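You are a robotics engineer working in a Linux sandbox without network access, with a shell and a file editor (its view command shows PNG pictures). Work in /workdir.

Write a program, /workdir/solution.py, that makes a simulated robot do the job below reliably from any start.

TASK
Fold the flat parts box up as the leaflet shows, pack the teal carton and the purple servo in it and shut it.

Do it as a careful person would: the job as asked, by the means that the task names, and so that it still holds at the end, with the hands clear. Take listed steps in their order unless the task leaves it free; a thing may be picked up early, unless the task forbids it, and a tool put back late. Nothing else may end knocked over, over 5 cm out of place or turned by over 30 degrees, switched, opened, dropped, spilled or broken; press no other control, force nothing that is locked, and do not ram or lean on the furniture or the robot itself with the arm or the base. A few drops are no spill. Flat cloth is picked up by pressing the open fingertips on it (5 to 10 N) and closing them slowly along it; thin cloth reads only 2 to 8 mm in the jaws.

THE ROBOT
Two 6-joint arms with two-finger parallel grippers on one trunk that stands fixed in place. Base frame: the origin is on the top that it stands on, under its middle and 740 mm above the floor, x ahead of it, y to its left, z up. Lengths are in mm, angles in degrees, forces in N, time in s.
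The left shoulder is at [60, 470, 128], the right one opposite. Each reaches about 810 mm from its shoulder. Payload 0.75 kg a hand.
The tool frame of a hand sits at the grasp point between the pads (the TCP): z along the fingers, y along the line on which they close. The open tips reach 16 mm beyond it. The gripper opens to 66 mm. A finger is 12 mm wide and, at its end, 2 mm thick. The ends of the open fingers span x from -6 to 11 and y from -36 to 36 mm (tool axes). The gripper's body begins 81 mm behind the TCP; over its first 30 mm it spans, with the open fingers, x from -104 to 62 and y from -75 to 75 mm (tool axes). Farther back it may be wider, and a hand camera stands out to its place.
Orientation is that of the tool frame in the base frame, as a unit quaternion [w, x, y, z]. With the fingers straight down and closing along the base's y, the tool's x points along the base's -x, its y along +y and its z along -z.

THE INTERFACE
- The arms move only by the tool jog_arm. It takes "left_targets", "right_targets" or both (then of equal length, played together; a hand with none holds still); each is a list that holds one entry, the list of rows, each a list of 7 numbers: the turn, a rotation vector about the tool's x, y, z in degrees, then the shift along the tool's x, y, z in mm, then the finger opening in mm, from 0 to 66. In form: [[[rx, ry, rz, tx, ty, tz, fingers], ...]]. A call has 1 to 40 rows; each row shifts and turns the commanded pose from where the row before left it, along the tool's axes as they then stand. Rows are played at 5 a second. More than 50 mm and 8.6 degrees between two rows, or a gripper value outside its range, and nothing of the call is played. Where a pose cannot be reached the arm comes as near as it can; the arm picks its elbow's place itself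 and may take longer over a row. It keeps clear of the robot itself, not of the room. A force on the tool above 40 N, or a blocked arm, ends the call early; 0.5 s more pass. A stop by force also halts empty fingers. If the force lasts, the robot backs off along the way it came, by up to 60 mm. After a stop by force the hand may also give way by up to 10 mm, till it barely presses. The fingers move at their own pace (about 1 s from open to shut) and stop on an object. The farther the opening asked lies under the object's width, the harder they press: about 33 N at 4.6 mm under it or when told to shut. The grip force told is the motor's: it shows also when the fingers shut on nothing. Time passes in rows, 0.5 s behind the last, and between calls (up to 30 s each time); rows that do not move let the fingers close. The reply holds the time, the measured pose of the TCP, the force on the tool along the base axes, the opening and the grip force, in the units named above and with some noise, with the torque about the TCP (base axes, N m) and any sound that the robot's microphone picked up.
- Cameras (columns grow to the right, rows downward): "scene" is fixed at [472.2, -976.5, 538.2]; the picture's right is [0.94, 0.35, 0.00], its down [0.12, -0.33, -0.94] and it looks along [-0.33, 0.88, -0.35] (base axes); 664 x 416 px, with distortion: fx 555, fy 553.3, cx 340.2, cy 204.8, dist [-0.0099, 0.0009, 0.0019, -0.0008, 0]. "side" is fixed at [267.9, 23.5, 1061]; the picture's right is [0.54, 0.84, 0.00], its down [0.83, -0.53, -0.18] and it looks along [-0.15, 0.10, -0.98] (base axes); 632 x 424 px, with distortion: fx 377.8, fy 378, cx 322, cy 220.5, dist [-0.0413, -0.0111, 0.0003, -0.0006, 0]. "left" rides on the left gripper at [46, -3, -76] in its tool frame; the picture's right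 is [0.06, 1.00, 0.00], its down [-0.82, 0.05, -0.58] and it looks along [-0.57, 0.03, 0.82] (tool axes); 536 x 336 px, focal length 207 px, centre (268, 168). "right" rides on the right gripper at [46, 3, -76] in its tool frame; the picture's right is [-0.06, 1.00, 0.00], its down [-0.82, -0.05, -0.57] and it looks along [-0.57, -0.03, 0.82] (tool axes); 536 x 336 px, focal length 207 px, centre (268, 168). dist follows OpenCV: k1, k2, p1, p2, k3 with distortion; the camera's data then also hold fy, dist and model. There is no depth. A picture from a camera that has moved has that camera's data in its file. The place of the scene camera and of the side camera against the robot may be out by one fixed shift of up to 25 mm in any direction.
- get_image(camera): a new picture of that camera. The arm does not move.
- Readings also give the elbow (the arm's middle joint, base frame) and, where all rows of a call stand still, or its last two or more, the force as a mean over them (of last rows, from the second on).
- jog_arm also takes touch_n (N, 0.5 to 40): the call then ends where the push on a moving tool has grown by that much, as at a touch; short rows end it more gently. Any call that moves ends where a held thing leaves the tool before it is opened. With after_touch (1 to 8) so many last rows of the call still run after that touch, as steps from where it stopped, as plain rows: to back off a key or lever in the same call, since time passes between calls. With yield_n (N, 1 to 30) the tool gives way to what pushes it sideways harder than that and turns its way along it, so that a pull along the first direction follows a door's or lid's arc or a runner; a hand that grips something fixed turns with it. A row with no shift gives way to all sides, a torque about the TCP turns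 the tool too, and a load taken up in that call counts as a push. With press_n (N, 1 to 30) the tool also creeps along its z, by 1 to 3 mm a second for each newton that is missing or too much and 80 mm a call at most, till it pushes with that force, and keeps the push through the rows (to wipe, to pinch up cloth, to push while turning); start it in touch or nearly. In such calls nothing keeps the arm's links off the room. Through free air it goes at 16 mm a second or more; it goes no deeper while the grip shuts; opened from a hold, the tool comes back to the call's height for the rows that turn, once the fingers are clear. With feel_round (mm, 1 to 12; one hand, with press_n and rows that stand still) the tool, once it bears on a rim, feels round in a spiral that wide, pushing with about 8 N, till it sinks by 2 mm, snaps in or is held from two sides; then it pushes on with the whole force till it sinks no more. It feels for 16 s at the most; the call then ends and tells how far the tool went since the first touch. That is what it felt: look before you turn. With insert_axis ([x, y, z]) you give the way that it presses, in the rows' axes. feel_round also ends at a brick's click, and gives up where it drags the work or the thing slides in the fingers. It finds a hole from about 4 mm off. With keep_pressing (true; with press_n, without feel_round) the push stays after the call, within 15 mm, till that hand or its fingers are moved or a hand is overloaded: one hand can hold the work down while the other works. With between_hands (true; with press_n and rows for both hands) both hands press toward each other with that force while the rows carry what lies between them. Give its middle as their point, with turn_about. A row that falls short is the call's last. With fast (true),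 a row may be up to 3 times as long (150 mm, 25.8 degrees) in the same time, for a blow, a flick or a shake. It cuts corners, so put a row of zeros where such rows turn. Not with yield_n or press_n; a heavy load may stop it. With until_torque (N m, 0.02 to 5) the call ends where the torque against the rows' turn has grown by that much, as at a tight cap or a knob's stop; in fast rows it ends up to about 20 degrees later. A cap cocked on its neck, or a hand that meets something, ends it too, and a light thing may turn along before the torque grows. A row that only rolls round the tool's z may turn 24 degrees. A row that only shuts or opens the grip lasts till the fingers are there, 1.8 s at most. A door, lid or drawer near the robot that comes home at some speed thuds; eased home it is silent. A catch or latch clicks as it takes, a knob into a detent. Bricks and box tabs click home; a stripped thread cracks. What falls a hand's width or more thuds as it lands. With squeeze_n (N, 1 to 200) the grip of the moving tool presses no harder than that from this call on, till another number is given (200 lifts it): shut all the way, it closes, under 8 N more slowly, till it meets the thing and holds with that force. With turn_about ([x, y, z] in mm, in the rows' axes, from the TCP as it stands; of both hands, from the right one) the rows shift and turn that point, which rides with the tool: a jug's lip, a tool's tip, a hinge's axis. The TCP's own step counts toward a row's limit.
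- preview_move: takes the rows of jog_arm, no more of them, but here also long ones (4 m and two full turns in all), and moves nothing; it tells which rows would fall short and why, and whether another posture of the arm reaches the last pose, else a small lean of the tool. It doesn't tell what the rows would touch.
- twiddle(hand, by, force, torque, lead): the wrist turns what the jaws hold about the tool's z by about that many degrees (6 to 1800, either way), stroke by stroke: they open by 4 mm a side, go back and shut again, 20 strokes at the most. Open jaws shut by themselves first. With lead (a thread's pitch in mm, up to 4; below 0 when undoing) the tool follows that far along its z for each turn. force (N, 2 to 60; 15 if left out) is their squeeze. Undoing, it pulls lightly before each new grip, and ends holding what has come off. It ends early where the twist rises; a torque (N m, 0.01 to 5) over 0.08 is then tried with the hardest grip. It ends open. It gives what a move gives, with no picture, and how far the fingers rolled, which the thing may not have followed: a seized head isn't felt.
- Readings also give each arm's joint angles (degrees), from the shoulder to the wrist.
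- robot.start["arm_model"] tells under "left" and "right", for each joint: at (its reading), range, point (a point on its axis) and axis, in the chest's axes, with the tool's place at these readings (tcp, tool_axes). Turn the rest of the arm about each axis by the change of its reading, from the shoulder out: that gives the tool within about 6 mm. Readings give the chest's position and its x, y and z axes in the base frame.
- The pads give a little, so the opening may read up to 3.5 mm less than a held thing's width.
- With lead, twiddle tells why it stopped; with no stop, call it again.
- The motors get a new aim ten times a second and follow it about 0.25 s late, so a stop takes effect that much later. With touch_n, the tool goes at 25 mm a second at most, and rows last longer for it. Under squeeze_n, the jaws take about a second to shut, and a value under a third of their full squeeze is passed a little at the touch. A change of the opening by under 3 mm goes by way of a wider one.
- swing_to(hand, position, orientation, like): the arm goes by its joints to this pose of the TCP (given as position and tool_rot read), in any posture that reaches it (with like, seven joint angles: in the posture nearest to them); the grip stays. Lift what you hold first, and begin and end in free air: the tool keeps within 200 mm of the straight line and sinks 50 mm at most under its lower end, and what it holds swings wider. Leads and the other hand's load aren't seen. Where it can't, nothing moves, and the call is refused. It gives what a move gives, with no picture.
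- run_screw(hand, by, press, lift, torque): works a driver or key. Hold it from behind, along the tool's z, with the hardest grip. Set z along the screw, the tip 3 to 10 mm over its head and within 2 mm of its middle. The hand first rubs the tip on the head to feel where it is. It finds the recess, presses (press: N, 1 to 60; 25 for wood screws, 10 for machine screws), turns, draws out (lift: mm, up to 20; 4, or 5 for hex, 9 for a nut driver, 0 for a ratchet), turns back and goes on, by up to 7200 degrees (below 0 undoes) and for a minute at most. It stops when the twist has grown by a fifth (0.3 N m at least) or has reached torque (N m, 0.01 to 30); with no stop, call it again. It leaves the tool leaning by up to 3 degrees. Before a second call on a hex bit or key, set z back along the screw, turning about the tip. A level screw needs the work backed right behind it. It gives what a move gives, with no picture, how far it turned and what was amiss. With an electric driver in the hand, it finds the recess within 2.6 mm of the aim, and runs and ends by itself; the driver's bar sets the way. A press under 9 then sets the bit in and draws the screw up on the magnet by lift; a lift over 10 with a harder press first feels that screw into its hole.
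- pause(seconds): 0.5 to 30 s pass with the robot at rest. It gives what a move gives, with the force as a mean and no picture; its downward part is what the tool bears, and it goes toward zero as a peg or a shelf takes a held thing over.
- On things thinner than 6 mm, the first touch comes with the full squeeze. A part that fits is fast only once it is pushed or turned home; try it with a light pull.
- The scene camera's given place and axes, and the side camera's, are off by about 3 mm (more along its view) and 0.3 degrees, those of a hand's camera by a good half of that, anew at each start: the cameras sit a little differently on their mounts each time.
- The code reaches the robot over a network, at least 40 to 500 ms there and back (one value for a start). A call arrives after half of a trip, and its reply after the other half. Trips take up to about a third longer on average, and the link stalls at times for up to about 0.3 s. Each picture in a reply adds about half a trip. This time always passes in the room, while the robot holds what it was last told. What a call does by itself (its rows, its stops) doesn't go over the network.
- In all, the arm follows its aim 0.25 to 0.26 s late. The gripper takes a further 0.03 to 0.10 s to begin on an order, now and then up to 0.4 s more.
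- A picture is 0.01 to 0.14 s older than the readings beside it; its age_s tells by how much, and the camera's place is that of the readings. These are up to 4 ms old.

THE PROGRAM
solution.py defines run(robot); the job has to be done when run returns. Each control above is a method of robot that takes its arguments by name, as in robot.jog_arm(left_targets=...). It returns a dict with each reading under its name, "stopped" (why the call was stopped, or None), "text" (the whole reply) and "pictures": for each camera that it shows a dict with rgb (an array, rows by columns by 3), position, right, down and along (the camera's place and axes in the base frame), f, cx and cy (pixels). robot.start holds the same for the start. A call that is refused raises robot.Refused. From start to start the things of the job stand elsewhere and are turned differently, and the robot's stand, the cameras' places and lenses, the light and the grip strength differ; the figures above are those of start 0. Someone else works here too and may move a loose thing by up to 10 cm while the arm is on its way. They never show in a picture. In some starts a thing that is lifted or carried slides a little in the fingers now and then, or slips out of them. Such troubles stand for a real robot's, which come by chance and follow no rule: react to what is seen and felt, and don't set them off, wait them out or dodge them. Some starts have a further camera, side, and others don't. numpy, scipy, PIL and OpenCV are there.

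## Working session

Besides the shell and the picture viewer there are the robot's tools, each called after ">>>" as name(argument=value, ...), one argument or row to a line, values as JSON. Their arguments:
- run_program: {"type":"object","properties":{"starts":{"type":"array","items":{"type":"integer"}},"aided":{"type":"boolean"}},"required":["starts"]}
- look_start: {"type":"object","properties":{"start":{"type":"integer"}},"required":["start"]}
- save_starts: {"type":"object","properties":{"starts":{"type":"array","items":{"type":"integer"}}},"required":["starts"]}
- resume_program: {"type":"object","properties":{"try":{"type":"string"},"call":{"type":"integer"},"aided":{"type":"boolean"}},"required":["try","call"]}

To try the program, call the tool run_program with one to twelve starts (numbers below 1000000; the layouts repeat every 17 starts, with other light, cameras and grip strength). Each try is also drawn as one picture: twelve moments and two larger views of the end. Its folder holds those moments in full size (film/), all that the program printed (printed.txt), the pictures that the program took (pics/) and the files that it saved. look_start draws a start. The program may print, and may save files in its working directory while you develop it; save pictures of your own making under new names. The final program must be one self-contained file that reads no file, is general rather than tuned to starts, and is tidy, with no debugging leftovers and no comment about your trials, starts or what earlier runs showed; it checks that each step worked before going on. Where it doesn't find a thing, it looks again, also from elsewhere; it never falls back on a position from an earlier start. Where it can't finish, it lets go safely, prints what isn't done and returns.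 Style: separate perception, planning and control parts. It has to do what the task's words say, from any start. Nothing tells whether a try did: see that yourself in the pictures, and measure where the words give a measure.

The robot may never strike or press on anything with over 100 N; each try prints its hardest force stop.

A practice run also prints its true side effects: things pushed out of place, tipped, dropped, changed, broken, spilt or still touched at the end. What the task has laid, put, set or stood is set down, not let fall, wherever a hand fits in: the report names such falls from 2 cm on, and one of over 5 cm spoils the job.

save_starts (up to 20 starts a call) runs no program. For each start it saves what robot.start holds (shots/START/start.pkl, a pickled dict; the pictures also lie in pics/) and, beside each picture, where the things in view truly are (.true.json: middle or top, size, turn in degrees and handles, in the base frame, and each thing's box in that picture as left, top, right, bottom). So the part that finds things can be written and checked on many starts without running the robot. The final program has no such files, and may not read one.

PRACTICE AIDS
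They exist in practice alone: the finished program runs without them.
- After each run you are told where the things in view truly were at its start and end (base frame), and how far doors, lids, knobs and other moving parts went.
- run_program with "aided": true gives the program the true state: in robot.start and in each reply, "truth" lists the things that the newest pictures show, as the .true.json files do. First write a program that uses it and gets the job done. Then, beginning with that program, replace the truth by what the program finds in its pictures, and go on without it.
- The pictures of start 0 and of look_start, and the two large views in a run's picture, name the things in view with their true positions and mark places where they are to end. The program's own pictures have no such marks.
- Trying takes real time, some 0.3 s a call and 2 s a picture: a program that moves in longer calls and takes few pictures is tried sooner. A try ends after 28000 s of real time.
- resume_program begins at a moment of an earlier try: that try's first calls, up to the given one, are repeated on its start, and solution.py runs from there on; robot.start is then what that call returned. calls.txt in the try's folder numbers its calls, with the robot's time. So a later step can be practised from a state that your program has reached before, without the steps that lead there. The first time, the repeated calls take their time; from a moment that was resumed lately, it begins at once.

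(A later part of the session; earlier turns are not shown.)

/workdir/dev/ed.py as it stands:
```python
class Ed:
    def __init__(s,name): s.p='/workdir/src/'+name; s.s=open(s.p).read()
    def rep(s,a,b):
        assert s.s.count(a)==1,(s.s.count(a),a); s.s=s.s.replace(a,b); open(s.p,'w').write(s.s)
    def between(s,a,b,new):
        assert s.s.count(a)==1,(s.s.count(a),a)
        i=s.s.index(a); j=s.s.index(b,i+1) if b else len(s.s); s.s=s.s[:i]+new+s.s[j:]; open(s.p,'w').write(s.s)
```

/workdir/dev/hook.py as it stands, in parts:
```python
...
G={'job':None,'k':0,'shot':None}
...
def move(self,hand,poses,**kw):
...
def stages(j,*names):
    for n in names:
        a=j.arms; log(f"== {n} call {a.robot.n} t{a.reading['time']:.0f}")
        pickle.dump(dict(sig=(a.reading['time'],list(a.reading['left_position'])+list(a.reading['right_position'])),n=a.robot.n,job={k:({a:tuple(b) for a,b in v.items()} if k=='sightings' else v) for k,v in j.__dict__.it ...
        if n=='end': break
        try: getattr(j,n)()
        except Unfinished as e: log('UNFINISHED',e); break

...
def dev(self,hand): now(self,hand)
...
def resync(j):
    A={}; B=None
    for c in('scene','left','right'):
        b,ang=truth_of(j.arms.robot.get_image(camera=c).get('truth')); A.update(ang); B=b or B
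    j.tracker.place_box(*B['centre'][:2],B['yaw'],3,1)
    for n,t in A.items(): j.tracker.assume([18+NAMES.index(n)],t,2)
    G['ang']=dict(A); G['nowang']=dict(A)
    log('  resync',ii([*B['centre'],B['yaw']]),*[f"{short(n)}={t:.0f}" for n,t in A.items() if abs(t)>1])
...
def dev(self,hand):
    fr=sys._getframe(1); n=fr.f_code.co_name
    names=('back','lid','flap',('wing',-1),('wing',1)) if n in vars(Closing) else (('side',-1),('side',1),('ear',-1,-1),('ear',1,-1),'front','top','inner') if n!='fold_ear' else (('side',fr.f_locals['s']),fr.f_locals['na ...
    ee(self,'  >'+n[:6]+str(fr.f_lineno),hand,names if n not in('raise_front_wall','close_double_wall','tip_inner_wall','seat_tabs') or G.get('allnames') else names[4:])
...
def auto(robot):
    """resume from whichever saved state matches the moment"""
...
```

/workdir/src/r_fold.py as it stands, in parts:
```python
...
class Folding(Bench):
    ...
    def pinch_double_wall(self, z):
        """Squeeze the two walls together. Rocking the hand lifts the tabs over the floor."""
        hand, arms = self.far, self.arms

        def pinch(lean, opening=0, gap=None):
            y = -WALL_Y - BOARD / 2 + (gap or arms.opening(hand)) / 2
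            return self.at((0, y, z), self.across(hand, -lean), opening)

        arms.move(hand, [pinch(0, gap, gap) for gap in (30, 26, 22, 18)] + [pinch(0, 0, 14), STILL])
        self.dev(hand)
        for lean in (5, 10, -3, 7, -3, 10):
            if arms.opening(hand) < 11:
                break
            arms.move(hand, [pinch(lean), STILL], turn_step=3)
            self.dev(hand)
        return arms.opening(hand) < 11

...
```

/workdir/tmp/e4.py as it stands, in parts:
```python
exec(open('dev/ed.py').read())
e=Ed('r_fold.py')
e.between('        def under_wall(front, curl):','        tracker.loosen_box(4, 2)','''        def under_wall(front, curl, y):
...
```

```bash
cd /workdir; python3 - <<'E'
exec(open('dev/ed.py').read()); e=Ed('r_fold.py')
e.rep("(5, 10, -3, 7, -3, 10)","(5, 10, -3, 8, 1)")
E
cat > solution.py <<'E'
exec(open('/workdir/dev/hook.py').read())
def run(robot):
    G['maxfails']=6; G['quiet']=1
    j,st=auto(robot); resync(j)
    real=j.pinch_double_wall; n=[0]
    def fake(z):
        n[0]+=1
        if n[0]<=2:
            j.arms.move(j.far,[Pose(None,22),STILL]); j.dev(j.far); return False
        return real(z)
    j.pinch_double_wall=fake
    st_=j.astride
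    j.astride=lambda y,z,lean,opening=56: st_(y-(7 if n[0] else -5),z,lean,opening)
    stages(j,'tuck_inner_wall')
E
W=170 dev/C 073_start69 tip_tray; W=170 dev/C 073_start75 tip_tray
```

```text
# 073_start69
== tip_tray call 378 t557
 L55r 31/69 (158 -128 181) T(160 -125 -179) top=81/80 inner=98/100
 >rock_t1763 t572 back=-0 (-2 -78 28) F(0 -0 6) g8 lean(0 -0) T(159 -135 2 -179 0)
 >rock_t1770 t580 back=81 lid=0 (-2 90 163) F(-2 -1 7) g9 lean(-0 84) T(149 -104 82 -179 81)
 L56r 36/71 (157 -29 180) T(158 -33 180) e+-~86 back=14/12[3] lid=-3/3
 L57r 30/59 (156 -28 180) T(158 -33 180) lid~3
 >rock_t1763 t610 back=14 (0 -78 24) F(-1 -1 5) g8 lean(0 -0) T(158 -35 2 180 0)
 >rock_t1770 t617 back=79 lid=3 (-0 89 162) F(-0 -1 7) g9 lean(0 84) T(152 -100 87 -179 82)
 L58r 38/75 (158 -27 179) T(160 -33 179) back=13/8[4]
 L59r 30/63 (158 -27 180) T(160 -33 179)
 >rock_t1763 t646 back=13 (-0 -77 22) F(-2 -7 5) g8 lean(-0 -0) T(160 -35 2 179 0)
 >rock_t1770 t653 back=80 lid=3 (-1 90 163) F(-1 -0 6) g8 lean(-0 84) T(152 -104 87 -179 83)
 L60r 38/74 (159 -25 179) T(161 -34 180) back=13/22[0]
== raise_back_wall call 436 t673
 L61l 32/60 (159 -32 179) T(161 -34 180) back=13/18 lid=-3/3
 holds left 22 (1 3 26)
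 L62r 55/120 (163 -35 180) T(161 -35 180)
#446 hover1029 N (-2 369 99) lag(0 0 0) F(3 1 5) g66 q(-18 -50 154 26 84 -18) right hand out of reach, approached as far as the arm can: row 8 (row 8: the arm would meet 
#447 hover1029 N (2 368 98) lag(0 0 0) F(3 0 5) g66 q(-18 -51 154 26 84 -18) right hand out of reach, approached as far as the arm can: row 8 (row 8: the arm would meet t
 SNAG the right hand could not get to its place
#449 hover1029 N (-1 370 99) lag(0 0 0) F(2 -1 5) g66 q(-18 -50 154 26 84 -19) right hand out of reach, approached as far as the arm can: row 6 (row 6: the arm would meet
#450 hover1029 N (3 367 99) lag(0 0 0) F(2 -0 5) g66 q(-17 -51 154 26 84 -18) right hand out of reach, approached as far as the arm can: row 10 (row 10: the arm would mee
 SNAG the right hand could not get to its place
#452 hover1029 N (-2 370 99) lag(0 0 0) F(2 -0 6) g66 q(-18 -50 154 26 84 -19) right hand out of reach, approached as far as the arm can: row 6 (row 6: the arm would meet
#453 hover1029 N (-2 373 98) lag(0 0 0) F(2 -0 6) g66 q(-20 -49 154 26 84 -20) right hand out of reach, approached as far as the arm can: row 10 (row 10: the arm would me
 SNAG the right hand could not get to its place
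UNFINISHED the lid does not rise: the right hand could not get to its place
 peek scene ('(161 -36 2 180)', 0) inner=100 front=90 top=79 back=13 lid=-3
# 073_start75
== tip_tray call 328 t556
 >rock_t1763 t573 back=0 (-1 -78 27) F(-2 -3 6) g9 lean(0 -0) T(157 -132 2 180 0)
 >rock_t1770 t582 back=78 lid=-0 (-5 89 169) F(-0 -1 13) g10 lean(1 85) T(141 -108 82 -179 78)
 L50r 35/71 (153 -28 179) T(156 -31 179) back=25/31[0] lid=-3/3
== raise_back_wall call 350 t604
 L51l 30/66 (159 -28 179) T(156 -31 179) back=25/31 lid=-3/3
 holds left 22 (-1 3 26)
 >steer_1807 t628 back=21 lid=0 flap=39 (1 296 93) F(-1 -1 3) g2 lean(-0 26) T(156 -34 2 179 0)
 >steer_1809 t637 back=24 lid=88 flap=-6 (-0 85 178) F(3 10 -2) g2 lean(0 -19) T(157 -34 1 179 0)
 >steer_1812 t645 back=90 lid=27 flap=-21 (-3 13 211) F(2 17 -12) g2 lean(0 -10) T(157 -35 5 179 3)
 L54r 41/81 (154 -24 180) T(157 -35 179) back=48/47 lid=40/42[26]
== fold_wings call 371 t657
 >twist_1838 t665 back=42 lid=47 w-=1 (-130 126 152) F(0 0 4) g2 lean(0 2) T(157 -35 2 179 0)
 >twist_1840 t672 lid=45 flap=-21 w-=140 (-59 110 150) F(-5 -6 8) g8 lean(1 1) T(159 -36 1 -180 0)
 L56r 84/164 (157 -26 181) T(158 -37 180) back=44/42 lid~47 w-=83/80[2]
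 L57r 45/85 (153 -27 181) T(158 -38 180) w-~80
 >twist_1838 t698 back=43 lid=44 w+=-1 (129 128 150) F(-1 -1 5) g2 lean(0 1) T(158 -38 2 180 0)
 >twist_1840 t706 lid=48 flap=-20 w+=144 (51 108 148) F(-3 -9 4) g6 lean(0 0) T(156 -39 1 178 0)
 L58r 98/188 (157 -29 181) T(156 -39 178) back=38/38 w+=86/87[3]
== pack call 394 t728
 spot teal carton ('(74 180 -87)', 0.72) ['(74 184 8 -88 0)']
 spot teal carton ('(73 180 93)', 0.79) ['(74 184 8 -88 0)']
 touch 3
 set down (119 -19 4) (0 -4 8)
 spot teal carton ('(119 -17 -2)', 0.71) ['(122 -16 11 -2 0)']
 spot purple servo ('(158 242 -12)', 0.61) ['(157 244 10 -11 0)']
 spot purple servo ('(157 241 -9)', 0.67) ['(157 244 10 -11 0)']
 touch 4
 L66l 18/45 (153 -28 179) T(154 -27 179) w-=83/82
 set down (196 -20 5) (1 -5 7)
 spot purple servo ('(198 -21 -3)', 0.56) ['(197 -17 13 -4 0)']
== bend_flap call 433 t792
 L68l 102/199 (152 -27 179) T(154 -27 179) w+=86/98
 >back_u1874 t805 back=40 lid=46 flap=2 w-=83 w+=86 (0 144 48) F(2 8 0) g36 lean(-0 51) T(154 -27 2 179 0)
 L69l 63/131 (153 -27 179) T(154 -27 179) front=90/85 w+=86/98
 >twist_1888 t815 back=40 lid=46 flap=2 w-=83 w+=86 (-1 143 213) F(3 -16 -4) g66 lean(-0 -37) T(154 -27 2 179 0)
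 >twist_1890 t817 back=34 lid=60 flap=32 w-=83 w+=86 (1 131 196) F(-4 21 4) g2 lean(-0 -36) T(153 -35 2 178 0)
 >twist_1892 t821 back=34 lid=65 flap=94 w-=83 w+=86 (9 120 188) F(3 -9 6) g2 lean(-1 -77) T(157 -39 2 178 0)
 L70l 97/188 (151 -39 178) T(158 -35 178) front=90/83 flap=55/61[1] w+=86/98
== lower_lid call 453 t836
 >lower_1917 t847 back=84 lid=44 w+=81 (-2 71 69) F(5 18 12) g36 lean(1 52) T(159 -35 1 178 0)
 !463 stopped in row 2 (right hand): the force on the tool passed 
#463 lower_lid1919 N (0 67 70) lag(0 0 0) F(0 -2 1) g39 q(70 -12 146 83 12 4) stopped in row 2 (right hand): the force on the tool passed its limit 
 >lower_1920 t850 back=90 lid=38 w+=80 (0 67 70) F(0 -2 1) g39 lean(0 46) T(159 -35 2 178 0)
== tuck_flap call 464 t850
 L71l 69/131 (151 -39 178) T(159 -35 178) front=90/83 back=90/82 lid=39/47 flap=55/65 w+=80/98
flap at (-36 172) edge (0 -54 167)
 >push_f1940 t859 back=90 lid=26 flap=90 w-=76 w+=80 (-1 -33 168) F(1 -13 2) g36 lean(1 -54) T(160 -30 2 178 0)
 >push_f1940 t862 back=70 lid=49 flap=55 w-=76 w+=80 (3 -64 166) F(-2 9 -1) g36 lean(0 -55) T(159 -13 2 178 0)
 >push_f1940 t867 back=70 lid=50 flap=55 w+=80 (-0 -64 95) F(1 2 4) g36 lean(0 -55) T(159 -13 2 178 0)
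 >push_f1940 t870 back=70 lid=50 w+=80 (-0 -63 75) F(0 2 5) g36 lean(1 -55) T(159 -13 2 178 0)
 >push_f1940 t871 back=70 lid=50 w+=80 (0 -67 65) F(1 2 4) g36 lean(0 -55) T(159 -13 2 178 0)
 L72l 51/130 (161 -160 197) T(159 -13 178) front=90/83 back=70/84 lid=50/96 flap~70 w-=76/82 w+=80/98
edge (0 -83 14)
#482 push_flap_in1931 F (-25 -172 102) lag(0 0 0) F(-2 -9 -0) g36 q(80 3 129 173 7 -176) left hand out of reach, approached as far as the arm can: row 10 (row 10: joint 6
 L73l 34/105 (159 -173 195) T(159 -13 178) front=90/83 back=70/84 lid=50/96 flap=55/70 w-~82 w+=80/98
flap at (-77 31) edge (0 -83 13)
#484 push_flap_in1937 F (-26 -184 96) lag(0 0 0) F(-3 -8 1) g36 q(80 4 128 173 7 -176) left hand out of reach, approached as far as the arm can: row 1 (row 1: joint 6 at 
 SNAG the left hand was held up on its way
#486 push_flap_in1931 F (-24 -179 117) lag(0 0 0) F(-2 -6 -3) g36 q(80 2 125 167 2 -170) left hand out of reach, approached as far as the arm can: row 1 (row 1: the arm c
 L74l 25/127 (156 -175 191) T(159 -13 178) front=90/83 back=70/84 lid=50/96 flap=55/70 w-=76/82 w+=80/98
flap at (-77 31) edge (0 -83 13)
#488 push_flap_in1937 F (-15 -176 113) lag(0 0 0) F(-1 -8 1) g36 q(80 3 125 171 2 -174) left hand out of reach, approached as far as the arm can: row 1 (row 1: joint 6 at
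 SNAG the left hand was held up on its way
UNFINISHED the flap is not tucked in: the left hand was held up on its way
 peek scene ('(159 -13 2 178)', 0) back=70 lid=50 flap=55 top=81 w+=80 inner=98 front=90 w-=76
```

>>> resume_program(
  try="073_start77",
  call=286,
  aided=true,
)

```text
start 77: the program crashed; ended at 447 s after 4 calls; force stops 0; side effects: post box right side is still touched; picture: runs/077_start77/film.png
truly, at the start (base frame, mm): flat parts box middle [96.0, -182.0, 2.0], turned 155.0 degrees; teal carton middle [53.0, 169.0, 8.0], turned -158.0 degrees; flat parts box inside top [95.0, -184.0, 3.0], turned 155.0 degrees; purple servo middle [104.0, 89.0, 10.0], turned 180.0 degrees; white basket middle [325.0, 215.0, 30.0], turned -90.0 degrees; red t-shirt middle [337.0, 197.0, 40.0]; box leaflet middle [445.0, -191.0, 133.0], turned -86.0 degrees; flat parts box left back ear middle [159.0, -331.0, 2.0], turned to 0.0 degrees (shut 90.0, open 0.0); flat parts box left lid wing middle [101.0, -428.0, 2.0], turned to 0.0 degrees (shut 90.0, open 0.0); flat parts box left side middle [205.0, -234.0, 2.0], turned to -0.0 degrees (shut 90.0, open 0.0); folded blue t-shirt middle [320.0, -728.0, 31.0], turned -89.0 degrees; folded blue t-shirt middle [329.0, -723.0, 10.0], turned -91.0 degrees; flat parts box left front ear middle [251.0, -137.0, 2.0], turned to -0.0 degrees (shut 90.0, open 0.0)
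truly, at the end (base frame, mm): flat parts box middle [155.0, -125.0, 2.0], turned -179.0 degrees; teal carton middle [53.0, 169.0, 8.0], turned -158.0 degrees; flat parts box inside top [155.0, -127.0, 3.0], turned -179.0 degrees; purple servo middle [97.0, 276.0, 10.0], turned 97.0 degrees; flat parts box right side middle [63.0, -127.0, 31.0], turned to 89.2 degrees (shut 90.0, open 0.0); flat parts box right back ear middle [94.0, -207.0, 31.0], turned to 84.0 degrees (shut 90.0, open 0.0); flat parts box left side middle [246.0, -124.0, 31.0], turned to 91.9 degrees (shut 90.0, open 0.0); flat parts box left front ear middle [215.0, -45.0, 30.0], turned to 88.5 degrees (shut 90.0, open 0.0); flat parts box right front ear middle [91.0, -46.0, 31.0], turned to 86.4 degrees (shut 90.0, open 0.0); flat parts box front wall middle [153.0, -23.0, 23.0], turned to 46.0 degrees (shut 90.0, open 0.0); flat parts box wall top middle [153.0, -1.0, 46.0], turned to 11.1 degrees (shut 90.0, open 0.0); flat parts box back wall middle [157.0, -236.0, 2.0], turned to 0.2 degrees (shut 90.0, open 0.0); flat parts box inner wall middle [153.0, 15.0, 73.0], turned to 1.3 degrees (shut 90.0, open 0.0); flat parts box left back ear middle [218.0, -203.0, 30.0], turned to 88.6 degrees (shut 90.0, open 0.0); flat parts box right lid wing middle [49.0, -347.0, 2.0], turned to 0.1 degrees (shut 90.0, open 0.0); flat parts box lid middle [159.0, -341.0, 2.0], turned to -0.1 degrees (shut 90.0, open 0.0)
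truly, parts that move: flat parts box left back ear turns from 90 (shut) to 0 (open) degrees: 0 at the start, 0 to 88.6 on the way, 88.6 at the end; flat parts box left lid wing turns from 90 (shut) to 0 (open) degrees: 0 at the start, 0 to 0 on the way, 0 at the end; flat parts box left side turns from 90 (shut) to 0 (open) degrees: -0 at the start, -0 to 91.9 on the way, 91.9 at the end; flat parts box left front ear turns from 90 (shut) to 0 (open) degrees: -0 at the start, -0 to 88.5 on the way, 88.5 at the end; flat parts box right side turns from 90 (shut) to 0 (open) degrees: 89.2 at the start, 89.2 to 89.2 on the way, 89.2 at the end; flat parts box right back ear turns from 90 (shut) to 0 (open) degrees: 84 at the start, 84 to 84 on the way, 84 at the end; flat parts box right front ear turns from 90 (shut) to 0 (open) degrees: 86.4 at the start, 86.4 to 86.4 on the way, 86.4 at the end; flat parts box front wall turns from 90 (shut) to 0 (open) degrees: 46 at the start, 46 to 46 on the way, 46 at the end
Traceback (most recent call last):
  File "solution.py", line 14, in run
    stages(j,'tuck_inner_wall')
    ~~~~~~^^^^^^^^^^^^^^^^^^^^^
  File "<string>", line 80, in stages
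AttributeError: Can't get local object 'run.<locals>.fake'
```

```bash
cd /workdir; W=140 dev/C 077 tuck
```

```text
# 077_start77
== tuck_inner_wall call 294 t447
```

```bash
cd /workdir; rm -f runs/077*/state_*; sed -i "s/stages(j,'tuck_inner_wall')/log('== tuck'); j.tuck_inner_wall()/" solution.py; W=170 dev/C 073_start82 tip_tray
```

```text
# 073_start82
== tip_tray call 265 t467
 >rock_t1763 t484 back=-0 lid=-0 w-=0 (-1 -78 26) F(1 -1 5) g8 lean(-0 0) T(160 118 2 1 0)
 >rock_t1770 t493 back=80 lid=0 w-=0 (-0 89 165) F(2 -2 7) g8 lean(-0 84) T(149 96 82 -1 79)
 L38l 32/74 (155 28 0) T(159 22 2) back=31/34[6]
== raise_back_wall call 287 t515
 holds right 22 (0 -1 27)
 >steer_1807 t539 back=28 lid=1 flap=31 (-1 284 122) F(-1 -4 0) g2 lean(0 26) T(159 25 1 2 0)
 >steer_1809 t548 back=20 lid=91 flap=-4 (4 87 182) F(-1 10 -2) g2 lean(0 -18) T(159 25 1 2 0)
 >steer_1812 t556 back=90 lid=28 flap=-19 (8 13 215) F(-1 22 -14) g2 lean(-0 -10) T(159 25 3 2 1)
 L42l 39/76 (153 26 0) T(159 26 2) back=49/46 lid=45/48[11]
== fold_wings call 308 t568
 L43l 37/77 (153 25 0) T(159 26 2) lid~48
 >twist_1838 t581 back=49 lid=46 w-=-0 (-129 112 151) F(-0 -2 4) g2 lean(-0 -4) T(159 26 1 2 0)
 >twist_1840 t588 lid=51 flap=-33 w-=138 (-57 94 145) F(1 -5 6) g6 lean(1 -6) T(157 28 1 6 0)
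 L44l 68/175 (156 29 2) T(159 30 5) back=45/45 flap=-17/0 w-=83/90[2]
 L45l 30/70 (156 30 3) T(159 30 5) flap=-17/-0 w-~90
 >twist_1838 t615 back=45 lid=51 w+=1 (130 111 152) F(-1 1 1) g2 lean(0 -5) T(159 30 1 5 0)
 >twist_1840 t623 lid=56 flap=-23 w+=143 (62 94 144) F(3 -10 2) g6 lean(-0 -6) T(163 31 1 1 0)
 L46l 81/156 (156 29 2) T(161 33 2) flap=1/2 w-~85 w+=85/80[3]
== pack call 332 t645
 L47r 22/44 (155 29 1) T(158 19 2) w+~80
 spot teal carton ('(148 -141 16)', 0.78) ['(147 -150 8 -164 0)']
 spot teal carton ('(145 -140 16)', 0.77) ['(147 -150 8 -164 0)']
 touch -1
 L50r 29/74 (155 29 1) T(158 19 2) w-=82/85
 set down (128 21 2) (-1 4 8)
 spot teal carton ('(128 19 0)', 0.77) ['(132 13 11 -178 0)']
 spot purple servo ('(22 -162 24)', 0.53) ['(22 -170 10 24 0)']
 spot purple servo ('(17 -164 24)', 0.68) ['(22 -170 10 24 0)']
 spot purple servo ('(18 -164 24)', 0.68) ['(22 -170 10 24 0)']
 touch 3
 L55r 20/44 (156 31 1) T(159 24 2) w+=85/80
 set down (201 26 2) (2 10 7)
 L56r 28/53 (156 32 1) T(160 30 2) w+=85/80
 spot purple servo ('(205 29 270)', 0.53) ['(212 27 13 -88 0)']
== bend_flap call 372 t710
 >back_u1874 t723 back=44 lid=49 flap=1 w-=82 w+=85 (1 138 53) F(-4 6 -0) g36 lean(0 51) T(160 30 2 2 0)
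 L58r 68/132 (156 31 1) T(160 30 2) e+-~86
 >twist_1888 t734 back=44 lid=49 flap=1 w-=82 w+=85 (3 119 215) F(-4 -18 -6) g65 lean(-1 -36) T(160 30 2 2 0)
 >twist_1890 t736 back=44 lid=54 flap=26 w-=82 w+=85 (2 110 197) F(5 22 4) g2 lean(-1 -35) T(160 32 2 3 0)
 >twist_1892 t739 back=46 lid=56 flap=96 w-=82 w+=85 (-5 101 188) F(-3 -14 7) g2 lean(1 -70) T(172 35 2 0 0)
 L59r 98/184 (156 31 2) T(166 30 2) front=90/85 back=42/43 lid=54/50 flap=55/60[4]
== lower_lid call 392 t755
 !400 stopped in row 2 (left hand): the force on the tool passed i
#400 lower_lid1916 N (1 78 67) lag(0 0 0) F(0 2 3) g36 q(65 -8 148 113 20 -38) stopped in row 2 (left hand): the force on the tool passed its limit a
 >lower_1917 t768 back=91 lid=38 w-=81 (1 78 67) F(0 2 3) g36 lean(-0 52) T(167 28 2 2 0)
 !402 stopped in row 2 (left hand): the force on the tool passed i
#402 lower_lid1919 N (1 77 68) lag(0 0 0) F(0 5 3) g35 q(66 -8 144 89 16 -11) stopped in row 2 (left hand): the force on the tool passed its limit a
 !403 stopped in row 2 (left hand): the force on the tool passed i
#403 lower_lid1919 N (0 76 68) lag(0 0 0) F(0 2 2) g37 q(67 -8 142 66 17 12) stopped in row 2 (left hand): the force on the tool passed its limit a
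 >lower_1920 t771 back=91 lid=37 w-=81 (0 76 68) F(0 2 2) g37 lean(0 43) T(172 25 2 4 0)
== tuck_flap call 404 t771
 L60r 67/136 (158 26 3) T(172 23 4) front=90/85 back=89/82 lid=39/48 flap=55/61 w+~82
flap at (-39 172) edge (0 -57 168)
 >push_f1940 t780 back=90 lid=29 flap=80 w-=81 w+=80 (1 -38 172) F(-2 -12 1) g36 lean(-1 -53) T(172 21 2 4 0)
 >push_f1940 t783 back=68 lid=50 flap=57 w-=81 w+=80 (-4 -64 168) F(4 12 -0) g36 lean(-1 -53) T(176 1 2 6 0)
 >push_f1940 t788 back=68 lid=51 flap=57 w-=81 (3 -65 94) F(-0 2 5) g36 lean(-2 -54) T(176 1 2 6 0)
 >push_f1940 t791 back=68 lid=51 w-=81 (2 -65 74) F(2 2 4) g36 lean(-2 -54) T(176 1 2 6 0)
 >push_f1940 t792 back=68 lid=51 w-=81 (1 -67 65) F(1 1 4) g36 lean(-2 -54) T(176 1 2 6 0)
 L61r 29/78 (158 25 3) T(176 1 6) front=90/85 back=68/83 lid=51/86 flap~40
edge (0 -105 64)
 L62r 25/76 (149 28 2) T(176 1 6) front=90/85 back=68/83 lid=51/86
flap at (-89 74) edge (0 -105 65)
 >push_f1940 t806 back=68 lid=51 w-=81 (1 -85 71) F(-2 -10 3) g36 lean(-1 -53) T(176 1 2 6 0)
 >push_f1940 t808 back=68 lid=51 flap=57 w-=81 (0 -71 81) F(-2 -6 -2) g36 lean(-1 -53) T(176 1 2 6 0)
 >push_f1940 t810 back=68 lid=51 flap=57 w-=81 (1 -65 87) F(-2 -7 0) g36 lean(-1 -53) T(176 1 2 6 0)
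 >push_f1940 t812 back=68 lid=51 flap=57 w-=81 (3 -59 82) F(1 2 5) g36 lean(-2 -54) T(176 1 2 6 0)
 >push_f1940 t814 back=67 lid=51 w-=81 (-1 -66 65) F(0 2 5) g36 lean(-2 -54) T(176 1 2 6 0)
 L63r 43/112 (126 148 24) T(176 1 6) front=90/85 back=67/84 lid=51/94 flap~90
edge (0 -69 15)
== shut_lid call 438 t818
 >press_1959 t830 back=16 lid=65 flap=46 w-=81 w+=80 (10 -59 108) F(7 -4 19) g36 lean(-4 -25) T(194 -43 2 18 0)
 >press_1959 t832 back=9 lid=67 w-=81 w+=80 (-4 -63 60) F(3 -7 9) g36 lean(-3 -23) T(194 -50 2 20 0)
 >press_1959 t834 back=9 lid=67 w-=81 w+=80 (-4 -64 57) F(-11 -29 -1) g36 lean(-2 -22) T(194 -51 2 20 0)
 !449 stopped in row 2 (right hand): the force on the tool passed 
#449 press_lid1958 F (3 -66 59) lag(0 0 0) F(5 7 5) g36 q(77 36 70 11 59 -37) stopped in row 2 (right hand): the force on the tool passed its limit 
 >press_1959 t836 back=9 lid=66 w-=81 w+=80 (3 -66 59) F(5 7 5) g36 lean(-2 -21) T(199 -51 2 19 1)
 L64r LOST -2/75 (126 148 24) T(201 -51 20) e+-~86 front=90/85 back=27/84 lid=50/89[11] flap=65/90
 >press_1959 t853 back=19 lid=64 flap=65 w-=81 w+=80 (4 -58 102) F(2 -5 13) g36 lean(-2 -26) T(201 -36 2 23 2)
 >press_1959 t855 back=17 lid=62 w-=81 w+=80 (9 -65 73) F(-0 -11 8) g36 lean(-2 -25) T(208 -44 2 22 2)
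 >press_1959 t856 back=16 lid=63 w-=81 w+=80 (8 -65 60) F(-3 -15 4) g36 lean(-1 -24) T(207 -41 2 22 2)
 >press_1959 t858 back=17 lid=64 w-=81 w+=80 (7 -64 56) F(-15 -31 -2) g36 lean(-1 -24) T(205 -39 2 22 1)
 L65r LOST 8/55 (126 148 24) T(198 -37 23) front=90/85 back=25/84 lid=58/89[11] flap=72/90
 >press_1959 t874 back=18 lid=65 flap=63 w-=81 w+=80 (2 -59 101) F(5 1 11) g36 lean(-1 -26) T(196 -36 2 23 2)
 >press_1959 t876 back=18 lid=60 w-=81 w+=80 (7 -64 83) F(-2 -12 10) g36 lean(-2 -26) T(204 -46 2 22 2)
 >press_1959 t878 back=17 lid=63 w-=81 w+=80 (6 -64 59) F(1 -12 4) g36 lean(-1 -25) T(201 -41 2 22 1)
 >press_1959 t879 back=18 lid=64 w-=81 w+=80 (3 -62 54) F(-10 -25 0) g36 lean(-1 -24) T(197 -39 2 20 0)
 L66r LOST 8/55 (126 148 24) T(193 -37 22) front=90/85 back=28/84 lid=54/89[11] flap=75/90
UNFINISHED the lid is not shut
 peek scene ('(193 -37 2 22)', 0) lid=54 back=28 flap=75 w+=80 w-=81 top=80 inner=99 front=90
```

>>> resume_program(
  try="073_start77",
  call=286,
  aided=true,
)

```text
start 77: the program ran to its end; ended at 542 s after 90 calls; force stops 0; side effects: post box right side is still touched; picture: runs/078_start77/film.png
truly, at the start (base frame, mm): flat parts box middle [96.0, -182.0, 2.0], turned 155.0 degrees; teal carton middle [53.0, 169.0, 8.0], turned -158.0 degrees; flat parts box inside top [95.0, -184.0, 3.0], turned 155.0 degrees; purple servo middle [104.0, 89.0, 10.0], turned 180.0 degrees; white basket middle [325.0, 215.0, 30.0], turned -90.0 degrees; red t-shirt middle [337.0, 197.0, 40.0]; box leaflet middle [445.0, -191.0, 133.0], turned -86.0 degrees; flat parts box left back ear middle [159.0, -331.0, 2.0], turned to 0.0 degrees (shut 90.0, open 0.0); flat parts box left lid wing middle [101.0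, -428.0, 2.0], turned to 0.0 degrees (shut 90.0, open 0.0); flat parts box left side middle [205.0, -234.0, 2.0], turned to -0.0 degrees (shut 90.0, open 0.0); folded blue t-shirt middle [320.0, -728.0, 31.0], turned -89.0 degrees; folded blue t-shirt middle [329.0, -723.0, 10.0], turned -91.0 degrees; flat parts box left front ear middle [251.0, -137.0, 2.0], turned to -0.0 degrees (shut 90.0, open 0.0)
truly, at the end (base frame, mm): flat parts box middle [154.0, -123.0, 2.0], turned -178.0 degrees; teal carton middle [53.0, 169.0, 8.0], turned -158.0 degrees; flat parts box inside top [154.0, -125.0, 3.0], turned -178.0 degrees; purple servo middle [97.0, 276.0, 10.0], turned 97.0 degrees; flat parts box right side middle [62.0, -126.0, 31.0], turned to 89.5 degrees (shut 90.0, open 0.0); flat parts box wall top middle [152.0, -44.0, 60.0], turned to 81.3 degrees (shut 90.0, open 0.0); flat parts box right back ear middle [94.0, -206.0, 31.0], turned to 83.9 degrees (shut 90.0, open 0.0); flat parts box inner wall middle [152.0, -48.0, 32.0], turned to 97.9 degrees (shut 90.0, open 0.0); flat parts box front wall middle [152.0, -41.0, 31.0], turned to 89.6 degrees (shut 90.0, open 0.0); flat parts box right front ear middle [89.0, -46.0, 31.0], turned to 89.6 degrees (shut 90.0, open 0.0); flat parts box left front ear middle [213.0, -43.0, 30.0], turned to 89.6 degrees (shut 90.0, open 0.0); flat parts box back wall middle [157.0, -234.0, 2.0], turned to -0.0 degrees (shut 90.0, open 0.0); flat parts box left side middle [245.0, -120.0, 31.0], turned to 91.2 degrees (shut 90.0, open 0.0); flat parts box left back ear middle [218.0, -200.0, 30.0], turned to 88.4 degrees (shut 90.0, open 0.0); flat parts box right lid wing middle [51.0, -346.0, 2.0], turned to 0.8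 degrees (shut 90.0, open 0.0); flat parts box lid middle [161.0, -339.0, 2.0], turned to 0.0 degrees (shut 90.0, open 0.0)
truly, parts that move: flat parts box left back ear turns from 90 (shut) to 0 (open) degrees: 0 at the start, 0 to 88.6 on the way, 88.4 at the end; flat parts box left lid wing turns from 90 (shut) to 0 (open) degrees: 0 at the start, 0 to 0 on the way, 0 at the end; flat parts box left side turns from 90 (shut) to 0 (open) degrees: -0 at the start, -0 to 91.9 on the way, 91.2 at the end; flat parts box left front ear turns from 90 (shut) to 0 (open) degrees: -0 at the start, -0 to 90.2 on the way, 89.6 at the end; flat parts box right side turns from 90 (shut) to 0 (open) degrees: 89.2 at the start, 89.1 to 90.2 on the way, 89.5 at the end; flat parts box right back ear turns from 90 (shut) to 0 (open) degrees: 84 at the start, 83.9 to 84 on the way, 83.9 at the end; flat parts box right front ear turns from 90 (shut) to 0 (open) degrees: 86.4 at the start, 86.4 to 90.4 on the way, 89.6 at the end; flat parts box front wall turns from 90 (shut) to 0 (open) degrees: 46 at the start, 46 to 90.5 on the way, 89.6 at the end
```

```bash
cd /workdir; W=140 dev/C 078 tuck
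```

```text
# 078_start77
== tuck
 >tip_in1680 t466 front=90 top=65 inner=11 (-1 -57 66) F(3 -16 1) g52 lean(1 -19) T(155 -124 2 -179 0)
 >tip_in1682 t468 front=90 top=69 inner=24 (-1 -56 55) F(4 -25 12) g49 lean(1 -17) T(155 -125 1 -179 0)
 >tip_in1685 t469 front=90 top=82 inner=37 (-1 -57 38) F(1 -14 6) g47 lean(1 -14) T(155 -125 2 -179 0)
 !313 stopped in row 2 (left hand): the held thing left the tool; 
#313 tip_inner_wall1684 F (-1 -59 31) lag(0 0 0) F(0 -5 0) g42 q(80 32 79 2 54 80) stopped in row 2 (left hand): the held thing left the too
 >tip_in1685 t471 front=90 top=94 inner=36 (-1 -59 31) F(0 -5 0) g42 lean(1 -13) T(155 -125 2 -180 0)
 >tip_in1685 t472 front=88 top=96 inner=33 (2 -66 36) F(4 -13 2) g39 lean(-0 -9) T(154 -123 2 -178 0)
 >close_1708 t475 front=89 top=97 inner=51 (-1 -66 19) F(1 -7 4) g39 lean(-0 -1) T(154 -123 2 -178 0)
 >fake9 t477 front=89 top=97 inner=64 (-4 -68 19) F(-2 3 6) g23 lean(0 -1) T(155 -125 2 -179 0)
 >close_1708 t480 front=89 top=97 inner=64 (4 -78 7) F(4 -12 2) g39 lean(-0 -1) T(152 -117 2 -175 0)
 >fake9 t481 front=89 top=88 inner=76 (4 -77 8) F(1 4 4) g25 lean(-0 -1) T(153 -115 2 -174 0)
 choose [('(58 138)', '(54 30 66)'), ('(61 148)', '(53 52 44)')]
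 L3l 48/108 (153 -125 -179) T(155 -123 -178) front=52/53 top=57/52 inner=40/44
 >tip_in1680 t503 front=80 top=57 inner=40 (-1 -62 57) F(2 -14 -1) g52 lean(0 -22) T(156 -125 3 -180 1)
 >tip_in1682 t504 front=78 top=65 inner=43 (-0 -65 51) F(3 -14 -0) g46 lean(-0 -15) T(156 -125 2 -180 0)
 >tip_in1685 t506 front=77 top=64 inner=53 (0 -68 46) F(2 -9 4) g47 lean(0 -14) T(156 -125 2 -180 0)
 >tip_in1685 t507 front=78 top=57 inner=64 (2 -68 44) F(-2 10 13) g44 lean(0 -13) T(156 -124 2 -179 0)
 >tip_in1685 t508 front=81 top=40 inner=87 (2 -68 40) F(-1 14 20) g40 lean(0 -14) T(156 -123 2 -178 0)
 >close_1708 t513 front=89 top=81 inner=82 (-1 -80 16) F(2 -14 -1) g38 lean(-0 -0) T(155 -119 3 -177 1)
 >pinch_1696 t515 front=89 top=78 inner=92 (-2 -71 14) F(-3 15 6) g17 lean(0 -1) T(154 -123 2 -178 0)
 >pinch_1701 t516 front=89 top=75 inner=96 (-3 -72 14) F(-2 12 6) g15 lean(0 -5) T(154 -123 2 -178 0)
 >pinch_1701 t518 front=89 top=74 inner=97 (-3 -72 14) F(-3 14 5) g15 lean(0 -10) T(154 -123 2 -178 0)
 >pinch_1701 t520 front=90 top=71 inner=103 (-1 -74 15) F(2 -16 -0) g14 lean(-0 2) T(154 -121 2 -177 0)
 >pinch_1701 t522 front=90 top=70 inner=110 (-3 -74 15) F(-2 11 8) g10 lean(0 -8) T(154 -123 2 -178 0)
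 >close_1713 t523 front=90 top=76 inner=103 (-3 -74 14) F(-1 5 3) g11 lean(0 -8) T(154 -123 2 -178 0)
 choose [('(81 174)', '(90 80 100)'), ('(57 130)', '(42 40 72)'), ('(63 150)', '(67 57 44)')]
 L5l 81/175 (152 -128 -179) T(154 -123 -178) front=90/89 top=79/80 inner=100/100
 SOUND heard: click, click
#378 seat_tabs1740 F (0 -75 60) lag(-0 2 4) F(-1 8 12) g66 heard: click, click
 >seat_t1741 t540 front=90 top=81 inner=98 (0 -75 60) F(-1 8 12) g66 lean(0 -10) T(154 -123 2 -178 0)
```

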